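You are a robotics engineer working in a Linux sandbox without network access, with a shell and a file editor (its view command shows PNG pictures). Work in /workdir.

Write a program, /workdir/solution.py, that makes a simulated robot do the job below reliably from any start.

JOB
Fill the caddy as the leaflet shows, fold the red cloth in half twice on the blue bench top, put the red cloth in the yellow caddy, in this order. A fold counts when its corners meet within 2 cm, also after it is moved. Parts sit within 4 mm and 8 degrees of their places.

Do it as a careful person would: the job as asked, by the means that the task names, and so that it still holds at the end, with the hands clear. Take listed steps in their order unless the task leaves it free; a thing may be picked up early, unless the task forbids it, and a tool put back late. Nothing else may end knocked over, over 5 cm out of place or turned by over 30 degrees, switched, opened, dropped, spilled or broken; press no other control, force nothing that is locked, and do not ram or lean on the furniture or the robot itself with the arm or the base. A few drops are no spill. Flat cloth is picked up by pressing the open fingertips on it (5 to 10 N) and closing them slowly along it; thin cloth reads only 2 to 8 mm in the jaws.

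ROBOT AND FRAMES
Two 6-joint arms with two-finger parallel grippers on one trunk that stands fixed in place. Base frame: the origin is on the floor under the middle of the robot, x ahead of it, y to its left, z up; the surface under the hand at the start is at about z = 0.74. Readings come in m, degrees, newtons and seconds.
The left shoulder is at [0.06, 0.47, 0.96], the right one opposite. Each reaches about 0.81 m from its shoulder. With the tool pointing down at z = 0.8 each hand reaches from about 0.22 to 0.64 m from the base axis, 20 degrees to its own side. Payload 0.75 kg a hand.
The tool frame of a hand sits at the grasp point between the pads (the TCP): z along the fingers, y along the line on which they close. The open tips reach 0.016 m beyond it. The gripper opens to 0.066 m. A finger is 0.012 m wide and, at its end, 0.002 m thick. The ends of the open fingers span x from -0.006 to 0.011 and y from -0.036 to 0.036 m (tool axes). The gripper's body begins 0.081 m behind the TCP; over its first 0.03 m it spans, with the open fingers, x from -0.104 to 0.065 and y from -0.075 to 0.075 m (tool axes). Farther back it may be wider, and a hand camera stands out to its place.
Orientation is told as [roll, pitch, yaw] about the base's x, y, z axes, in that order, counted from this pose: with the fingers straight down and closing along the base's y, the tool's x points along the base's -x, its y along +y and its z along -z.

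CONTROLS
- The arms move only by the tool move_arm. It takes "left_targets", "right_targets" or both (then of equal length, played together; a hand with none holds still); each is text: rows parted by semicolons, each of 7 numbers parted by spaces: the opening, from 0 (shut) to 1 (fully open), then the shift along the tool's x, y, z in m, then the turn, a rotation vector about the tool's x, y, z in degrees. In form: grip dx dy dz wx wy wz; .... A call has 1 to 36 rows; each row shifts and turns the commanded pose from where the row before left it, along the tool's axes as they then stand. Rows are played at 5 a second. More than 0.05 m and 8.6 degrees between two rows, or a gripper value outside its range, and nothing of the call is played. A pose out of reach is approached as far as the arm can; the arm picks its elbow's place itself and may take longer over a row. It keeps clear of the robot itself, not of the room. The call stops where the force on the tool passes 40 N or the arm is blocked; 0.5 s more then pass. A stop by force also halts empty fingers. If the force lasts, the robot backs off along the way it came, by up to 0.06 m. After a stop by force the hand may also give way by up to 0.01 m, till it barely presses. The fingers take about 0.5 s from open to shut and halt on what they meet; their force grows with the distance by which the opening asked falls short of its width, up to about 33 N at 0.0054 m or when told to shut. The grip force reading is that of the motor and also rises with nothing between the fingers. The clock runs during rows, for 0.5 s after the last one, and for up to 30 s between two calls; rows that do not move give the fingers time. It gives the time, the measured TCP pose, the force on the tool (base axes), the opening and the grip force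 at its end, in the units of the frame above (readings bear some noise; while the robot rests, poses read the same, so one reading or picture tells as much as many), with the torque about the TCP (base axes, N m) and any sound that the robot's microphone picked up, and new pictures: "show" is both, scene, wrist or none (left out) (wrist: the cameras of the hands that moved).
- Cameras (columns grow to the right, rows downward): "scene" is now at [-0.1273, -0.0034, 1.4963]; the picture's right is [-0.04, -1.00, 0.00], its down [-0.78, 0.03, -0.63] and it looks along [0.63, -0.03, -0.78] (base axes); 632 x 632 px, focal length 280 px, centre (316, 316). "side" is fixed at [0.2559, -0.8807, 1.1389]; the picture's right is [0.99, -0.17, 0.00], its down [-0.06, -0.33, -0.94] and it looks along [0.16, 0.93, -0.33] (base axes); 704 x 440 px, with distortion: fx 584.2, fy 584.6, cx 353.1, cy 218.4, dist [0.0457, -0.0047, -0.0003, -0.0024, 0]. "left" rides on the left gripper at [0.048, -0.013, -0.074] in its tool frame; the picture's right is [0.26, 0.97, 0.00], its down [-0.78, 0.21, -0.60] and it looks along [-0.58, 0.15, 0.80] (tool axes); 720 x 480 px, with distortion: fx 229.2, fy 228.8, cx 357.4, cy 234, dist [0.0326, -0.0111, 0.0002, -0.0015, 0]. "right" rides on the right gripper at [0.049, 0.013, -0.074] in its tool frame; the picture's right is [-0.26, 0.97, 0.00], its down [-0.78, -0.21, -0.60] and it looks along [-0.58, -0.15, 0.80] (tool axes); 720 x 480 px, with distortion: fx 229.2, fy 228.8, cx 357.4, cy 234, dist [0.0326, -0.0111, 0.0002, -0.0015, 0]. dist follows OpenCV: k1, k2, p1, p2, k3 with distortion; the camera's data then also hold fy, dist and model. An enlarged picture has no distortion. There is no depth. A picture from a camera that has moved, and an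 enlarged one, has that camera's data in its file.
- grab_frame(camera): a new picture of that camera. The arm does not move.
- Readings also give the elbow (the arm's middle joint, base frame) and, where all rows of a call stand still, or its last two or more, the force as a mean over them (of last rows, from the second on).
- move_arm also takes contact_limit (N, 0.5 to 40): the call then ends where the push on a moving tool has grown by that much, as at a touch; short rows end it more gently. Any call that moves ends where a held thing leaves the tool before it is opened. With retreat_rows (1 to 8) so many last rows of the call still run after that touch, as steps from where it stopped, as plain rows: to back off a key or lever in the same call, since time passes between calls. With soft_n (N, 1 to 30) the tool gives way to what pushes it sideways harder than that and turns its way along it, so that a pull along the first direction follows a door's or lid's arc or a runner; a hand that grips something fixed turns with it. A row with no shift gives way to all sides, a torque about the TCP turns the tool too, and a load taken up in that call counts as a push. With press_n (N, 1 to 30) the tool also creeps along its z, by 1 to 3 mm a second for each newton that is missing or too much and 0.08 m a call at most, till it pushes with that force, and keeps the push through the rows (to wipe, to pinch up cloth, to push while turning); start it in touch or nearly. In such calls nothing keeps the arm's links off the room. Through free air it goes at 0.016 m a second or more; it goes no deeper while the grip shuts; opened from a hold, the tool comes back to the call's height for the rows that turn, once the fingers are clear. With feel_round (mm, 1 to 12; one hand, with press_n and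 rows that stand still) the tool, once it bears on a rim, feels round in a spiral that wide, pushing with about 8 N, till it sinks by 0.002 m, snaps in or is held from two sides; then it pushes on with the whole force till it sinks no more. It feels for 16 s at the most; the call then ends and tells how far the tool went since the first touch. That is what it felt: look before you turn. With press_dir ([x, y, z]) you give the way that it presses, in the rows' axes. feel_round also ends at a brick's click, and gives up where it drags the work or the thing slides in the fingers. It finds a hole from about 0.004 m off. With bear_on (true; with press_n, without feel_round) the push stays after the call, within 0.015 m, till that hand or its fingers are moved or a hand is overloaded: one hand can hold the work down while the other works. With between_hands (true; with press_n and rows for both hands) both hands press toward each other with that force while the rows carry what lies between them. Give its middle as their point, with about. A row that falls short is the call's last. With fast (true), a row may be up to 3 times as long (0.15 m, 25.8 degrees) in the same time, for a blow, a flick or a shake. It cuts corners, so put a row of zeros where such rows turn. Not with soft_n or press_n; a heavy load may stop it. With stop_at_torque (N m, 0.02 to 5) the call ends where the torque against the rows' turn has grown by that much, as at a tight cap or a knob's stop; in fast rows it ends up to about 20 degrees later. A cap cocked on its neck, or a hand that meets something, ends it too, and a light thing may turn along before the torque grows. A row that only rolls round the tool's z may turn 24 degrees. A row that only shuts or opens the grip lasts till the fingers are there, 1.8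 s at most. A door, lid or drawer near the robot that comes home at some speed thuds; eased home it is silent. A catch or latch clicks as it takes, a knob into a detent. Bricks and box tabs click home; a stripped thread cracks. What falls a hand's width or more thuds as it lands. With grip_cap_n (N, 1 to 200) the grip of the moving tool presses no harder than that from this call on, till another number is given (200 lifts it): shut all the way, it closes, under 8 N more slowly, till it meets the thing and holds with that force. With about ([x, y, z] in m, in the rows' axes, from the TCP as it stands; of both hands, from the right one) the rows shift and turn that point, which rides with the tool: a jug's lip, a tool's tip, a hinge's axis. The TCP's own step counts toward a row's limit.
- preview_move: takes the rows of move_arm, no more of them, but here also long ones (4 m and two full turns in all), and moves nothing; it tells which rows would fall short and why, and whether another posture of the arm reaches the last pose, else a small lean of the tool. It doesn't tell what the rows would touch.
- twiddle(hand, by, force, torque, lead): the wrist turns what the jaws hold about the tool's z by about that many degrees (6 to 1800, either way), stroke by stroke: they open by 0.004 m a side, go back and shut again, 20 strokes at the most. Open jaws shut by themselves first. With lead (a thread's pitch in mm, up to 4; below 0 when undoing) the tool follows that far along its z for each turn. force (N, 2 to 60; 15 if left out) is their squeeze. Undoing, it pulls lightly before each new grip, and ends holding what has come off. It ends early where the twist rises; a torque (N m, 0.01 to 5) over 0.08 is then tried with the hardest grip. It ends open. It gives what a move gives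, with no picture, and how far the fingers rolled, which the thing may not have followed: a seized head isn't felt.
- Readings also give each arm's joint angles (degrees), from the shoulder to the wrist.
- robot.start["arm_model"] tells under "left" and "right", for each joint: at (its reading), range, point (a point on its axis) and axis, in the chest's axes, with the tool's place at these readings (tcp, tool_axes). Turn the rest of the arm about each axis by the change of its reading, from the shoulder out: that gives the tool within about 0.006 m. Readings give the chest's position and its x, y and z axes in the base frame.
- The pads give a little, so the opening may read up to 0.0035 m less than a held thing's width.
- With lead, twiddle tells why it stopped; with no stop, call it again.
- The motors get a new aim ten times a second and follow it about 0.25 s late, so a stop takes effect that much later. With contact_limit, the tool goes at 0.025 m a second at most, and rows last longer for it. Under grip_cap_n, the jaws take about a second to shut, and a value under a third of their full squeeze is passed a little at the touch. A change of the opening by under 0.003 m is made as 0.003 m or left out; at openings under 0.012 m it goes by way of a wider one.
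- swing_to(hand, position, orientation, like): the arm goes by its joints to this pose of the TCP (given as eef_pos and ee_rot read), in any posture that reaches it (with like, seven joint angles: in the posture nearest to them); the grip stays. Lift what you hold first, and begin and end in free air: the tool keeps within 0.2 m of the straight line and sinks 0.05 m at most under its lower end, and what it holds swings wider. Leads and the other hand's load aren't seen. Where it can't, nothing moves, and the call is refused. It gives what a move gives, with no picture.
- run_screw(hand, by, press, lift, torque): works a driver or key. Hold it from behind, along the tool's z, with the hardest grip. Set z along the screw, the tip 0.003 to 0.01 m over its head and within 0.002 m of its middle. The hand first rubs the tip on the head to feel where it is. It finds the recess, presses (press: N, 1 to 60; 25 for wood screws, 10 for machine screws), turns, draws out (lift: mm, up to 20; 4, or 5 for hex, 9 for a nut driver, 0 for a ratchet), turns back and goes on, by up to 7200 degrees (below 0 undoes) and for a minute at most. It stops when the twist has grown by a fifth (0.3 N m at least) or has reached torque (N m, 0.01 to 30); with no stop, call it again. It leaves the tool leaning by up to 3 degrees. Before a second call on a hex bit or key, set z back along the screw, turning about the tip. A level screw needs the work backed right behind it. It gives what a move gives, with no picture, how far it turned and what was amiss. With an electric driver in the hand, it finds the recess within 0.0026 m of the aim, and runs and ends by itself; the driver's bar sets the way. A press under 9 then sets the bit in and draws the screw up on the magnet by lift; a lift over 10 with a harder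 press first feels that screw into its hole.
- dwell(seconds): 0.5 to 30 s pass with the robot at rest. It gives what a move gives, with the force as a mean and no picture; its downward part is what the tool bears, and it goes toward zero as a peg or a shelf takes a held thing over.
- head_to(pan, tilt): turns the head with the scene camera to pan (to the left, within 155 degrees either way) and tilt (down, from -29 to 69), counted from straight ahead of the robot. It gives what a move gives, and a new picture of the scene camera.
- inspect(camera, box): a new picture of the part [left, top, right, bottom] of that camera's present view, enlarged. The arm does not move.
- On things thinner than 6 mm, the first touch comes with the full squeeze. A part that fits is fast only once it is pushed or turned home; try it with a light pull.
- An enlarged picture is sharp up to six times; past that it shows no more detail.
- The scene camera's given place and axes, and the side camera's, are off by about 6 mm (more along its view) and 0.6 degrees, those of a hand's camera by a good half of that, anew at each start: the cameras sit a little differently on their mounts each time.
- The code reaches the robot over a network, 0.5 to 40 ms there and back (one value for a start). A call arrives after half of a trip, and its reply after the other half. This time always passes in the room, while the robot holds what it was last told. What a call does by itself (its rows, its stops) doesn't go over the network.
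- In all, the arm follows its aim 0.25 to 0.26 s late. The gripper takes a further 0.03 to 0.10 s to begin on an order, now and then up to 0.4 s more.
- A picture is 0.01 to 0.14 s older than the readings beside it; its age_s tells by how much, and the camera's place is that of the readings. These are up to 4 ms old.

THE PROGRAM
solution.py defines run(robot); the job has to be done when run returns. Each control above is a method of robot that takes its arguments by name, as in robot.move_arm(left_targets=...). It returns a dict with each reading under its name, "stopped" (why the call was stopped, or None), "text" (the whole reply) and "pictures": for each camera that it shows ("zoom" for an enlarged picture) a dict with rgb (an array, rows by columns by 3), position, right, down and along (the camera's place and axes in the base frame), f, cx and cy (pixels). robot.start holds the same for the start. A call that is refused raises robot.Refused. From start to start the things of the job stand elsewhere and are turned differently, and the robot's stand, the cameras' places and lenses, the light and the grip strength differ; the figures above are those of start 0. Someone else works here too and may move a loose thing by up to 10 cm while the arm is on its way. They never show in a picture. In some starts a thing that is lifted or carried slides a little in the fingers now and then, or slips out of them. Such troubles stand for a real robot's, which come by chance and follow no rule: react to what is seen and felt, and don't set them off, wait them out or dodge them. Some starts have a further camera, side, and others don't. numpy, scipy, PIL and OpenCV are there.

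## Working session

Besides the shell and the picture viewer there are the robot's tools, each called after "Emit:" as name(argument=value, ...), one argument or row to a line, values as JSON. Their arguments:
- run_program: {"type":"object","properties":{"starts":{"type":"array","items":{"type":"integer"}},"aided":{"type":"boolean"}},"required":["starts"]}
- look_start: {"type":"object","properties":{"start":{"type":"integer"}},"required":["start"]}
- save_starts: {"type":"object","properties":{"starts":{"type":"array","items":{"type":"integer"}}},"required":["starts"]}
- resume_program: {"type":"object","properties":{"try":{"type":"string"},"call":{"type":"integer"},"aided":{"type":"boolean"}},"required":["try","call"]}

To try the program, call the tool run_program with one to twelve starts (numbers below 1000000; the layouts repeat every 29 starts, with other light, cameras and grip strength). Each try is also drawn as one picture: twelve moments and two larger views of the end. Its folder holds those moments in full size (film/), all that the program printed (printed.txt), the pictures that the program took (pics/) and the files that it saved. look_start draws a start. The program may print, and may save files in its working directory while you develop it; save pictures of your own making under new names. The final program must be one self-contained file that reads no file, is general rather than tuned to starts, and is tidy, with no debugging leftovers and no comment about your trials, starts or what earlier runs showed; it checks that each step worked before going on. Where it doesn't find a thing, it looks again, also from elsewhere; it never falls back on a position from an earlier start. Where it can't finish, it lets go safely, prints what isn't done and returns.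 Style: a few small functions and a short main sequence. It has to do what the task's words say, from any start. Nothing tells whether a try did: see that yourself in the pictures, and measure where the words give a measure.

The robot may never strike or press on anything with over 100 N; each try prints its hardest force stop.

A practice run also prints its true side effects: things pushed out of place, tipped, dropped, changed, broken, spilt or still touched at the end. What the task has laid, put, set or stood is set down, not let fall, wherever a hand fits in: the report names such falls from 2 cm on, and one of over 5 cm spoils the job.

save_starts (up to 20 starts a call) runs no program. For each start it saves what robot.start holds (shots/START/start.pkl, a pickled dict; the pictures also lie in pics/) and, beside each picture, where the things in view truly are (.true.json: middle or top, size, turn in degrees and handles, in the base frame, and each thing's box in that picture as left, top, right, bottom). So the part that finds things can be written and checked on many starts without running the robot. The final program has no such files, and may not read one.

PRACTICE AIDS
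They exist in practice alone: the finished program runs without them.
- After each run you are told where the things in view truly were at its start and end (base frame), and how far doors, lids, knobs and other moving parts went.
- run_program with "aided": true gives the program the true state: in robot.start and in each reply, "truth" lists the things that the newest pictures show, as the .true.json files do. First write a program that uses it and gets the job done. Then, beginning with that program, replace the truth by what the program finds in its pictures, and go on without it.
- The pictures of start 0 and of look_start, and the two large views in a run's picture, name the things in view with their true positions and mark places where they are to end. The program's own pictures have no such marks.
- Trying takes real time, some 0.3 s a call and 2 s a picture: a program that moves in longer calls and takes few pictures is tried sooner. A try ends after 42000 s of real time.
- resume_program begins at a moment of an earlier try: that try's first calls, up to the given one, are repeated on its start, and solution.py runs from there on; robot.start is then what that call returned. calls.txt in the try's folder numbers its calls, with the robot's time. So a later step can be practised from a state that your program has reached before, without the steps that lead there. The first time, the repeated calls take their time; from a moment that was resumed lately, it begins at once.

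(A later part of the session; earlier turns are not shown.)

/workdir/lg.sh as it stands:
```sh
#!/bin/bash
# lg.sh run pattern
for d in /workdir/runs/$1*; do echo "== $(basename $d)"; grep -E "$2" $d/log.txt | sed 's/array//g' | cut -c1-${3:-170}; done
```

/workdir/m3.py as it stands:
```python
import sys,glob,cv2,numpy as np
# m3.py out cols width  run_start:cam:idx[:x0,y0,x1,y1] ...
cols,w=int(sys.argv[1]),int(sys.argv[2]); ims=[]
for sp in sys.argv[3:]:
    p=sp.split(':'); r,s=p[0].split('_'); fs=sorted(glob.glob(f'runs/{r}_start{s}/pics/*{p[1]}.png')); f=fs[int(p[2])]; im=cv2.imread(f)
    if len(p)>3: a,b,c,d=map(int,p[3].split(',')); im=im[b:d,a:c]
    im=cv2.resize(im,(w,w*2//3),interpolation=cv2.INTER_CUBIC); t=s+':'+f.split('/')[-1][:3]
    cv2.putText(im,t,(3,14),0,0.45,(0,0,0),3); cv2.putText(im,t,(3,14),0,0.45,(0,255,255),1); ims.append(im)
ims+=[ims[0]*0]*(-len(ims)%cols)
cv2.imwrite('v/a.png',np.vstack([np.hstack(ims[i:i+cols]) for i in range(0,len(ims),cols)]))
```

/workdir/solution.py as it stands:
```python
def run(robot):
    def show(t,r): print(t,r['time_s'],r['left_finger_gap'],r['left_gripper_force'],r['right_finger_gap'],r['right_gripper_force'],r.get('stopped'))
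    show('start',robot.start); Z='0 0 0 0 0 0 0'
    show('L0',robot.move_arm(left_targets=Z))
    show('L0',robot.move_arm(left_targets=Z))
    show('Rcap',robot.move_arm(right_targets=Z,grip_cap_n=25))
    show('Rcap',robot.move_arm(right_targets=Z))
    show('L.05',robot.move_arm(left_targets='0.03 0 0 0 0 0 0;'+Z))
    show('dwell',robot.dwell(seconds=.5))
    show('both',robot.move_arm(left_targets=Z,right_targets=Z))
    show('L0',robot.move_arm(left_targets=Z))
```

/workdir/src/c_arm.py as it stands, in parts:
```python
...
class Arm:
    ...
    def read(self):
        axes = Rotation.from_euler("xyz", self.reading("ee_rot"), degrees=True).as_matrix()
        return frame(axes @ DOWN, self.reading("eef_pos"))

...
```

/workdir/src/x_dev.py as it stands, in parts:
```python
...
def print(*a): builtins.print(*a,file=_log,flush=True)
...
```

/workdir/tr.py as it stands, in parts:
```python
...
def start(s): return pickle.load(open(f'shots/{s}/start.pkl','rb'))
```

Emit:
resume_program(
  try="034_start28",
  call=52,
  aided=true,
)

```text
start 28: the program ran to its end; ended at 67 s after 8 calls; force stops 0; side effects: tap cloth is still touched; picture: runs/035_start28/film.png
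truly, at the start (base frame, m): red capped bottle middle [0.336, -0.406, 0.782], turned -97.0 degrees; green capped bottle middle [0.446, -0.541, 0.782], turned -136.0 degrees; blue capped bottle middle [0.352, -0.308, 0.782], turned -153.0 degrees; purple capped bottle middle [0.453, -0.121, 0.782], turned -34.0 degrees; small spirit bottle middle [0.337, -0.247, 0.785], turned 89.0 degrees; thermometer case middle [0.589, -0.17, 0.807], turned -99.0 degrees; black labelling marker middle [0.596, -0.122, 0.807], turned -99.0 degrees; red cloth middle [0.419, 0.154, 0.741], its own corners [[0.247, 0.337, 0.741], [0.284, -0.044, 0.742], [0.582, -0.024, 0.741], [0.545, 0.356, 0.741]], 100% lying open; blue bench top top [0.56, 0.005, 0.74], turned -90.0 degrees; yellow caddy top [0.593, -0.339, 0.745], turned -178.0 degrees; pen stand middle [0.593, -0.146, 0.755], turned -99.0 degrees; yellow caddy middle [0.565, -0.34, 0.757], turned -178.0 degrees; leaflet middle [0.758, 0.078, 0.873], turned -88.0 degrees
truly, at the end (base frame, m): red capped bottle middle [0.336, -0.406, 0.782], turned -97.0 degrees; green capped bottle middle [0.446, -0.541, 0.782], turned -136.0 degrees; blue capped bottle middle [0.352, -0.308, 0.782], turned -153.0 degrees; purple capped bottle middle [0.453, -0.121, 0.782], turned -34.0 degrees; small spirit bottle middle [0.337, -0.247, 0.785], turned 89.0 degrees; thermometer case middle [0.589, -0.17, 0.807], turned -99.0 degrees; black labelling marker middle [0.596, -0.122, 0.807], turned -99.0 degrees; red cloth middle [0.419, 0.157, 0.742], its own corners [[0.27, 0.341, 0.741], [0.308, -0.039, 0.742], [0.559, -0.021, 0.741], [0.525, 0.358, 0.741]], 91% lying open; blue bench top top [0.56, 0.005, 0.74], turned -90.0 degrees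; yellow caddy top [0.593, -0.339, 0.745], turned -178.0 degrees; pen stand middle [0.593, -0.146, 0.755], turned -99.0 degrees; leaflet middle [0.758, 0.078, 0.873], turned -88.0 degrees; yellow caddy middle [0.565, -0.34, 0.757], turned -178.0 degrees
start 60.0 0.0039 5.9 0.0031 2.6 None
L0 60.8 0.0039 5.4 0.0031 2.8 None
L0 61.5 0.0037 5.2 0.0031 2.7 None
Rcap 62.3 0.0037 5.8 0.0031 2.9 None
Rcap 63.0 0.0037 5.5 0.0031 2.5 None
L.05 64.2 0.0026 22.2 0.0031 2.8 None
dwell 65.2 0.0026 22.1 0.0031 2.1 None
both 66.0 0.0026 22.0 0.0031 2.7 None
L0 66.7 0.0026 22.0 0.0031 2.6 None
```

```bash
cd /workdir && cat > t20.py <<'E'
import glob,re,numpy as np
for d in sorted(glob.glob('runs/02[4-9]*')+glob.glob('runs/03*')):
    try: t=open(d+'/log.txt').read()
    except: continue
    u=re.search(r'1up cloth (\[\[.*\]\]) (\S+)',t); e=re.search(r'1done cloth (\[\[.*\]\])',t)
    if not u: continue
    a=np.array(eval(u[1])); pre=t[:u.start()]; b=np.array(eval(e[1])) if e else a*0
    st=re.findall(r'row (\d+) \((\w)',pre); top=round(float(u[2])*1e3-740)
    if a[:,2].max()>52 or top>193: print(d[5:].replace('start',''),'L',a[0,2],a[3,2],'R',a[1,2],a[2,2],'top',top,''.join(x+y for x,y in st),'miss',norm if 0 else np.linalg.norm(b[3]-b[0]).round(),np.linalg.norm(b[2]-b[1]).round())
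    else: print(top,end=' ')
E
python3 t20.py
```

```text
193 024_16 L 56 55 R 43 46 top 190  miss 60.0 10.0
188 190 024_22 L 47 43 R 59 70 top 187 4l miss 18.0 49.0
193 025_12 L 44 39 R 59 58 top 202  miss 15.0 13.0
025_16 L 62 53 R 59 61 top 204 4l miss 38.0 14.0
188 191 025_22 L 45 70 R 54 51 top 198  miss 28.0 8.0
025_6 L 45 44 R 50 49 top 196  miss 15.0 11.0
026_12 L 43 39 R 61 59 top 206  miss 16.0 10.0
189 026_19 L 54 48 R 62 68 top 188 5l miss 16.0 15.0
190 026_22 L 42 30 R 50 52 top 196  miss 14.0 13.0
193 192 026_6 L 47 42 R 49 49 top 195  miss 16.0 9.0
193 191 027_21 L 56 53 R 67 68 top 211 5l miss 31.0 21.0
192 192 028_12 L 43 39 R 48 49 top 195  miss 16.0 11.0
178 190 028_16 L 53 48 R 41 40 top 187  miss 30.0 20.0
028_19 L 41 40 R 54 54 top 198  miss 15.0 11.0
191 028_22 L 44 42 R 58 60 top 203 4l miss 12.0 7.0
189 028_28 L 44 44 R 54 57 top 201  miss 17.0 11.0
191 189 029_16 L 39 60 R 47 49 top 183  miss 6.0 2.0
029_21 L 53 51 R 56 59 top 202 4l miss 13.0 9.0
190 191 185 191 189 188 192 034_21 L 35 36 R 53 57 top 199 4l miss 0.0 0.0
034_22 L 31 81 R 54 53 top 197 3l miss 58.0 11.0
034_23 L 43 39 R 50 53 top 196 2l miss 17.0 16.0
188 
```

```bash
cd /workdir && ./lg.sh 029 'liftL|corner-tip|top cloth|down cloth|laid cloth|2 rel' 120 | tail -28;  python3 m3.py 5 380 029_23:zoom:10 029_23:zoom:11 029_23:zoom:12 029_23:zoom:13 029_23:zoom:14 029_21:zoom:10 029_21:zoom:11 029_21:zoom:12 029_21:zoom:13 029_21:zoom:14 029_16:zoom:10 029_16:zoom:11 029_16:zoom:12 029_16:zoom:13 029_16:zoom:14
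```

```text
== 029_start12
liftL cloth [[455, 351, 1], [456, -19, 1], [452, 34, 50], [461, 341, 2]] 0.811 0.5
gap 0.0115 corner-tip [[26.0, -57.0, -46.0], [22.0, -5.0, 3.0]]
top cloth [[449, 158, 1], [351, -123, 114], [459, -57, 189], [455, 147, 2]] 0.95 0.33
down cloth [[453, 161, 1], [344, 33, 33], [452, 89, 41], [458, 150, 2]] 0.798 0.25
laid cloth [[453, 161, 1], [344, 39, 28], [451, 91, 14], [458, 150, 2]] 0.78 0.26
2 rel [[0, 0, 0], [-107, -122, 26], [26, -20, 19], [5, -10, 1]] SPREAD 168 open 0.27
== 029_start16
liftL cloth [[443, 335, 1], [444, 23, 58], [445, 29, 63], [450, 329, 1]] 0.831 0.43
gap 0.0056 corner-tip [[15.0, -20.0, -1.0], [16.0, -13.0, 4.0]]
== 029_start21
liftL cloth [[441, 381, 1], [447, 66, 44], [439, 74, 49], [449, 371, 2]] 0.815 0.45
gap 0.0032 corner-tip [[24.0, -4.0, 0.0], [16.0, 5.0, 5.0]]
== 029_start22
== 029_start23
liftL cloth [[466, 341, 1], [455, 35, 45], [455, 44, 53], [472, 329, 2]] 0.82 0.46
gap 0.0036 corner-tip [[21.0, -2.0, 0.0], [21.0, 7.0, 9.0]]
== 029_start28Traceback (most recent call last):
  File "/workdir/m3.py", line 5, in <module>
    p=sp.split(':'); r,s=p[0].split('_'); fs=sorted(glob.glob(f'runs/{r}_start{s}/pics/*{p[1]}.png')); f=fs[int(p[2])]; im=cv2.imread(f)
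                                                                                                         ~~^^^^^^^^^^^
IndexError: list index out of range
```

View /workdir/v/a.png

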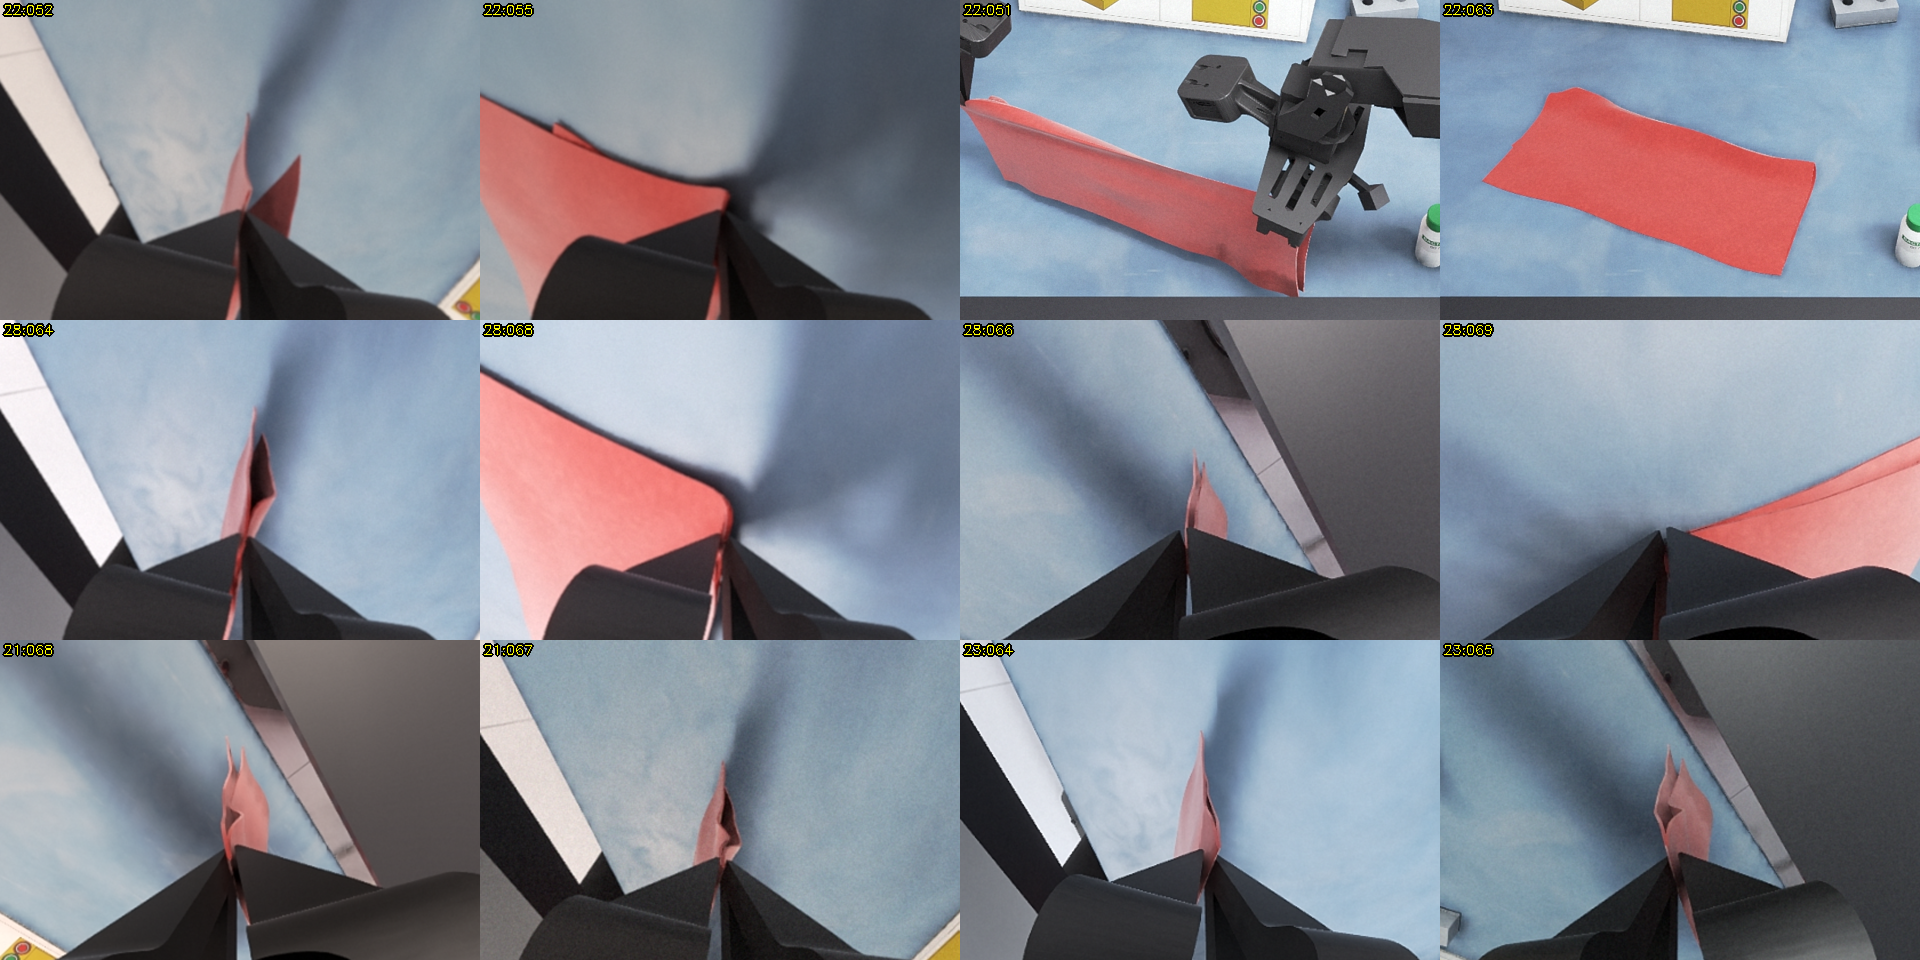

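```bash
cd /workdir; ls; ls src runs | head -150; wc -l src/*.py; cat mk.sh
```

```text
__pycache__
lg.sh
lib.py
m2.py
m3.py
mk.sh
mont.py
pics
runs
shots
solution.py
src
start0
t1.py
t10.py
t11.py
t12.py
t13.py
t14.py
t15.py
t16.py
t17.py
t18.py
t19.py
t2.py
t20.py
t21.py
t3.py
t4.py
t5.py
t6.py
t7.py
t8.py
t9.py
tr.py
v
runs:
003_start0
004_start1
004_start13
004_start15
004_start17
004_start2
004_start21
004_start23
004_start28
004_start3
004_start4
004_start6
004_start8
005_start8
006_start8
007_start13
007_start33
007_start4
008_start8
009_start0
009_start1
009_start12
009_start2
009_start21
009_start4
009_start7
010_start16
010_start21
010_start7
010_start9
011_start12
011_start16
011_start19
011_start22
012_start12
012_start16
012_start19
012_start22
013_start21
013_start23
014_start21
014_start23
015_start1
015_start21
015_start4
016_start1
016_start21
016_start4
016_start8
017_start4
017_start40
017_start41
017_start42
017_start43
017_start44
017_start45
017_start46
017_start47
017_start8
018_start4
018_start41
018_start44
018_start45
018_start47
018_start8
019_start4
019_start41
019_start42
019_start44
019_start45
019_start8
020_start42
020_start44
020_start48
020_start49
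020_start50
020_start51
021_start12
021_start21
021_start6
021_start7
022_start12
022_start21
022_start6
022_start7
023_start12
023_start19
023_start21
023_start6
024_start12
024_start16
024_start19
024_start21
024_start22
024_start6
025_start12
025_start16
025_start19
025_start21
025_start22
025_start6
026_start12
026_start16
026_start19
026_start21
026_start22
026_start23
026_start28
026_start6
027_start12
027_start16
027_start21
027_start22
027_start23
027_start28
028_start12
028_start14
028_start15
028_start16
028_start19
028_start21
028_start22
028_start23
028_start28
028_start6
029_start12
029_start16
029_start21
029_start22
029_start23
029_start28
030_start12
031_start12
031_start22
032_start12
032_start16
032_start21
032_start22
032_start23
032_start28
033_start23
034_start12
034_start16
034_start21
034_start22
034_start23
034_start28
035_start28

    96 src/a_base.py
   122 src/b_item.py
   185 src/b_view.py
   324 src/c_arm.py
   286 src/d_fill.py
    24 src/e1.py
    11 src/e10.py
     6 src/e11.py
    12 src/e12.py
     7 src/e13.py
    14 src/e14.py
    15 src/e15.py
    23 src/e16.py
     5 src/e17.py
     5 src/e18.py
    35 src/e19.py
    23 src/e2.py
    23 src/e20.py
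     6 src/e21.py
    29 src/e3.py
    22 src/e4.py
    41 src/e5.py
    40 src/e6.py
    16 src/e7.py
    20 src/e8.py
    32 src/e9.py
    73 src/vis0.py
   162 src/x_cloth.py
    47 src/x_dev.py
    63 src/xlib.py
    53 src/y_cloth.py
    54 src/z_cloth.py
  1874 total
#!/bin/bash
cd /workdir; cat src/a_base.py src/b_view.py src/b_item.py src/c_arm.py $(for f in "$@"; do echo src/$f.py; done) > solution.py; python3 -m py_compile solution.py; date
```

```bash
cd /workdir; cat src/a_base.py src/b_view.py
```

```text
"""Fill the sampling caddy, fold the cloth twice and lay it in the caddy.

Poses are 4 x 4 matrices in the base frame; lengths are in metres.
"""
import collections
import contextlib
import itertools

import cv2
import numpy as np
from scipy.spatial.transform import Rotation

inv, norm, rad = np.linalg.inv, np.linalg.norm, np.radians
UP = np.array([0.0, 0.0, 1.0])
DOWN = np.diag([-1.0, 1.0, -1.0])   # the tool's axes with the fingers straight down
BENCH = 0.74
RIM = 0.034                         # height of the caddy's block of holes
WALL = 0.0255                       # height of the caddy's walls
FLOOR = 0.005                       # height of the caddy's floor
HOLES = {                           # x, y and radius in the caddy's frame, as the leaflet shows
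    "red": (0.1, -0.099, 0.0185), "green": (0.1, -0.052, 0.0185),
    "blue": (0.1, -0.005, 0.0185), "purple": (0.1, 0.042, 0.0185),
    "spirit": (0.1, 0.079, 0.0134), "thermometer": (0.0825, 0.109, 0.0077),
    "marker": (0.1175, 0.109, 0.0077)}


class Trouble(Exception):
    """A step did not work."""


# ---------------------------------------------------------------- geometry

def turn(vector):
    return Rotation.from_rotvec(vector).as_matrix()


def frame(axes=np.eye(3), origin=(0, 0, 0)):
    pose = np.eye(4)
    pose[:3, :3], pose[:3, 3] = axes, origin
    return pose


def nudge(step):
    """The pose of a shift and a rotation vector."""
    return frame(turn(step[3:6]), step[:3])


def twist(pose):
    return np.r_[pose[:3, 3], Rotation.from_matrix(pose[:3, :3]).as_rotvec()]


def apply(pose, points):
    return np.asarray(points) @ pose[:3, :3].T + pose[:3, 3]


def apply_each(poses, edges):
    return np.einsum("kij,snj->skni", poses[:, :3, :3], edges) + poses[:, None, :3, 3]


def shifted(pose, by):
    return frame(pose[:3, :3], pose[:3, 3] + by)


def gap(start, goal):
    """Shift and rotation vector from one pose to another, in base axes."""
    return np.r_[(goal - start)[:3, 3], twist(goal @ inv(start))[3:]]


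def blend(start, goal, share):
    step = gap(start, goal) * share
    return frame(turn(step[3:]) @ start[:3, :3], start[:3, 3] + step[:3])


def unit(vector):
    return vector / (norm(vector, axis=-1, keepdims=True) + 1e-12)


def heading(vector):
    return np.arctan2(vector[1], vector[0])


def along(angle):
    return np.array([np.cos(angle), np.sin(angle), 0.0])


def tool_pose(point, yaw, tilt=0.0):
    """The fingers lean from straight down toward `yaw` and close level, across it."""
    return frame(turn(UP * yaw) @ turn([0, -tilt, 0]) @ DOWN, point)


def slopes(function, at):
    """The value of a function and its Jacobian."""
    value = function(at)
    return value, np.stack([(function(at + 1e-5 * e) - value) / 1e-5 for e in np.eye(len(at))], 1)


# ---------------------------------------------------------------- pictures

class View:
    """A picture with its camera's pose and lens."""

    def __init__(self, picture):
        axes = np.c_[picture["right"], picture["down"], picture["along"]]
        self.rgb = cv2.GaussianBlur(picture["rgb"].astype(np.float32), (0, 0), 0.8)
        self.told = frame(Rotation.from_matrix(axes).as_matrix(), picture["position"])
        self.pose = self.told
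        self.focal = np.array([picture["f"], picture.get("fy", picture["f"])])
        self.centre = np.array([picture["cx"], picture["cy"]]) - 0.5
        self.dist = np.array(picture.get("dist", np.zeros(5)), float)

    def pixel(self, points, pose=None):
        """Where points of the base frame show; those behind the camera fall outside."""
        local = apply(inv(self.pose if pose is None else pose), points)
        x, y = (np.clip(local[..., i] / np.maximum(local[..., 2], 1e-4), -2.2, 2.2) for i in (0, 1))
        k1, k2, p1, p2, k3 = self.dist
        r = np.minimum(x * x + y * y, 4)
        return self.centre + self.focal * np.stack(
            [x * k + 2 * p1 * x * y + p2 * (r + 2 * x * x), y * k + p1 * (r + 2 * y * y) + 2 * p2 * x * y], -1)

    def on_plane(self, pixels, height):
        """The points at a given height that show at pixels of an undistorted picture."""
        flat = (pixels - self.centre) / self.focal
        rays = np.insert(flat, 2, 1, axis=-1) @ self.pose[:3, :3].T
        return self.pose[:3, 3] + rays * (height - self.pose[2, 3]) / rays[..., 2:]

    def outline(self, mask, height):
        """The outline of the mask's largest patch, taken to lie at a given height."""
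        mask = cv2.morphologyEx(mask.astype(np.uint8), cv2.MORPH_CLOSE, np.ones((3, 3)))
        patches = cv2.findContours(mask, cv2.RETR_EXTERNAL, cv2.CHAIN_APPROX_NONE)[0]
        if not patches:
            raise Trouble("nothing of that colour is in view")
        return self.on_plane(max(patches, key=cv2.contourArea)[:, 0], height)

    def box(self, points):
        """The part of the picture that holds the points."""
        pixels, size = self.pixel(points), np.array(self.rgb.shape[1::-1])
        low, high = np.clip(pixels.min(0), 0, size), np.clip(pixels.max(0), 0, size)
        half = size / 2 * np.clip(((high - low) / size).max(), 1 / 6, 1)
        middle = np.clip((low + high) / 2, half, size - half)
        return [int(round(v)) for v in np.r_[middle - half, middle + half]]


def sample(image, pixels):
    pixels = pixels.astype(np.float32)
    return cv2.remap(image, pixels[..., 0], pixels[..., 1], cv2.INTER_LINEAR, borderValue=(np.nan,) * 4)


def yellowness(rgb):
    """From 0.2 to 0.6 on the caddy, about 0 on wood and white, below 0 on the bench."""
    red, green, blue = np.moveaxis(rgb, -1, 0)
    return (green - blue - np.abs(red - green)) / (rgb.max(-1) + 10)


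def middles(ends):
    """Middle and outward normal of short edges given by the pixels of their two ends."""
    return ends.mean(0), unit((ends[1] - ends[0])[..., ::-1] * [-1, 1])


def fit_edges(project, strength, spread, reaches):
    """Fit a model's edges to a picture.

    project(x) gives the edges' ends in pixels, strength(pixels) the step across them along
    rows of pixels; spread is the prior's deviation of x. Gives x, its information matrix and
    which edges were met.
    """
    x, prior = np.zeros(len(spread)), np.diag(1 / np.square(spread))
    for reach in reaches:
        middle, normal = middles(project(x))
        steps = np.arange(-reach - 2, reach + 2.1, 0.5)
        step = np.nan_to_num(strength(middle[:, None] + steps[:, None] * normal[:, None]))
        peaks = (step[:, 1:-1] > 1) & (step[:, 1:-1] >= np.maximum(step[:, :-2], step[:, 2:]))
        steps, seen = steps[2:-2], peaks.any(1)
        best = np.argmax(peaks * (step * np.exp(-0.5 * (steps / reach) ** 2))[:, 1:-1], 1) + 1
        before, peak, after = (step[np.arange(len(step)), best + i] for i in (-1, 0, 1))
        fine = 0.25 * np.clip((before - after) / np.minimum(before - 2 * peak + after, -1e-6), -2, 2)
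        found = middle + (steps[best] + fine)[:, None] * normal
        for scale in reach / np.array([3, 3, 5, 5]):
            miss, slope = slopes(lambda y: ((project(y).mean(0) - found) * normal).sum(1), x)
            weight = seen / (2 * scale * (1 + (miss / scale) ** 2)) ** 2
            information = slope.T @ (slope * weight[:, None])
            x = x - np.linalg.solve(information + prior, slope.T @ (weight * miss) + prior @ x)
    return x, information, seen & (np.abs(miss) < reaches[-1] / 3)


# ---------------------------------------------------------------- the caddy

def caddy_edges(eye):
    """Short edges on the caddy's outline and round its holes, seen from a point; all in the caddy's frame.

    The yellow lies to their left. Also tells which of them are rims of plain holes.
    """
    corners = [(-0.13, -0.124), (0.07, -0.124), (0.13, -0.124), (0.13, 0.124), (0.07, 0.124), (-0.13, 0.124)]
    edges = []
    for a, b in itertools.pairwise(np.insert(corners + corners[:1], 2, 0, axis=1)):
        height = 0 if np.cross(eye - a, b - a)[2] > 0 else RIM if min(a[0], b[0]) > 0 else WALL
        shares = np.arange(0.0035, norm(b - a), 0.007)
        edges += [(a + unit(b - a) * share + UP * height, unit(b - a), False) for share in shares]
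    for (x, y, radius), angle in itertools.product(HOLES.values(), rad(np.arange(0, 360, 12))):
        plain = radius < 0.015
        edges.append(([x, y, RIM] + along(angle) * (radius if plain else 0.0227), along(angle - np.pi / 2), plain))
    points, ways, plain = map(np.array, zip(*edges))
    return points + 0.0005 * np.array([-1, 1])[:, None, None] * ways, plain


def best_overlap(view, poses):
    """Of many similar poses of the caddy, the one whose edges lie best on the picture's."""
    edges, plain = caddy_edges(apply(inv(poses[len(poses) // 2]), view.pose[:3, 3]))
    score = cv2.GaussianBlur(np.clip(yellowness(view.rgb), 0, 0.2), (0, 0), 2)
    middle, normal = middles(view.pixel(apply_each(poses, edges[:, ~plain])))
    return poses[np.argmax(np.nansum(sample(score, middle - 3 * normal) - sample(score, middle + 3 * normal), 1))]


def fit_caddy(view, caddy, spread=(0.01, 0.04), reaches=(24, 14, 8, 5, 3, 3)):
    """The camera pose from which the caddy looks as it does, its information, and the edges met."""
    edges, plain = caddy_edges(apply(inv(caddy), view.pose[:3, 3]))
    edges = apply(caddy, edges)

    def strength(pixels):
        rows = sample(view.rgb, pixels)
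        wide = np.pad(rows, ((0, 0), (8, 3), (0, 0)), "edge")
        yellow, red = yellowness(wide), wide[..., 0] + 1
        inner = np.minimum(yellow[:, :-15], yellow[:, 5:-10])
        fall = np.where(plain[:, None], 1 - red[:, 15:] / red[:, 5:-10], inner - yellow[:, 15:])
        return norm(rows[:, :-4] - rows[:, 4:], axis=2) / 12 * np.clip(fall / 0.08 - 1, 0, 1) * (inner > 0.06)

    x, information, met = max((fit_edges(lambda x: view.pixel(edges, view.pose @ nudge(x)), strength, np.repeat(spread, 3),
                                         reaches[first:]) for first in range(len(reaches) - 2)), key=lambda fit: fit[2].sum())
    return view.pose @ nudge(x), information, met


def find_caddy(view):
    """Search a scene picture for the caddy: its pose, and how many of its edges were met."""
    outline = view.outline(yellowness(view.rgb) > 0.17, BENCH + 0.015)
    (x, y), _, angle = cv2.minAreaRect(outline[:, :2].astype(np.float32))
    shifts, fits = np.arange(-0.021, 0.022, 0.003), []
    for quarter in (0, 90, 180, 270):
        caddy = best_overlap(view, np.array([
            frame(turn(UP * rad(angle + quarter + off)), (x + dx, y + dy, BENCH))
            for off in (-3, -1.5, 0, 1.5, 3) for dx in shifts for dy in shifts]))
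        pose, _, met = fit_caddy(view, caddy, (0.02, 0.03), (8, 5, 3, 3))
        fits.append((view.pose @ inv(pose) @ caddy, met.sum()))
    return max(fits, key=lambda fit: fit[1])


def levelled(pose):
    """The same pose, flat on the bench."""
    return frame(turn(UP * heading(pose[:, 0])), (pose[0, 3], pose[1, 3], BENCH))


# ---------------------------------------------------------------- the cloth

def redness(rgb):
    """About 0.6 on the cloth; below 0.2 on the bench, the caddy and wood."""
    red, green, blue = np.moveaxis(rgb, -1, 0)
    return (red - green - np.abs(green - blue)) / (red + 20)


def cloth_outline(view, height=BENCH + 0.002):
    return view.outline(redness(view.rgb) > 0.2, height)


def corners_of(outline):
    """An outline's four corners: near left, near right, far right, far left."""
    angle = rad((cv2.minAreaRect(outline[:, :2].astype(np.float32))[2] + 45) % 90 - 45)
    return np.array([outline[np.argmax(outline @ along(angle + way))] for way in rad([135, 225, 315, 45])])


def fit_outline(view, outline, spread=(0.008, 0.015), reaches=(24, 12, 6, 4)):
    """The camera pose from which the cloth's outline looks as it does, its information, and the edges met."""
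    red, edges = redness(view.rgb), np.stack([outline[:-12:8], outline[12::8]])

    def strength(pixels):
        rows = sample(red, pixels)
        return (rows[:, :-4] - rows[:, 4:]) / 0.1 * (sample(view.rgb.max(2), pixels)[:, 4:] > 70)

    x, information, met = fit_edges(lambda x: view.pixel(edges, view.pose @ nudge(x)),
                                    strength, np.repeat(spread, 3), reaches)
    return view.pose @ nudge(x), information, met
```

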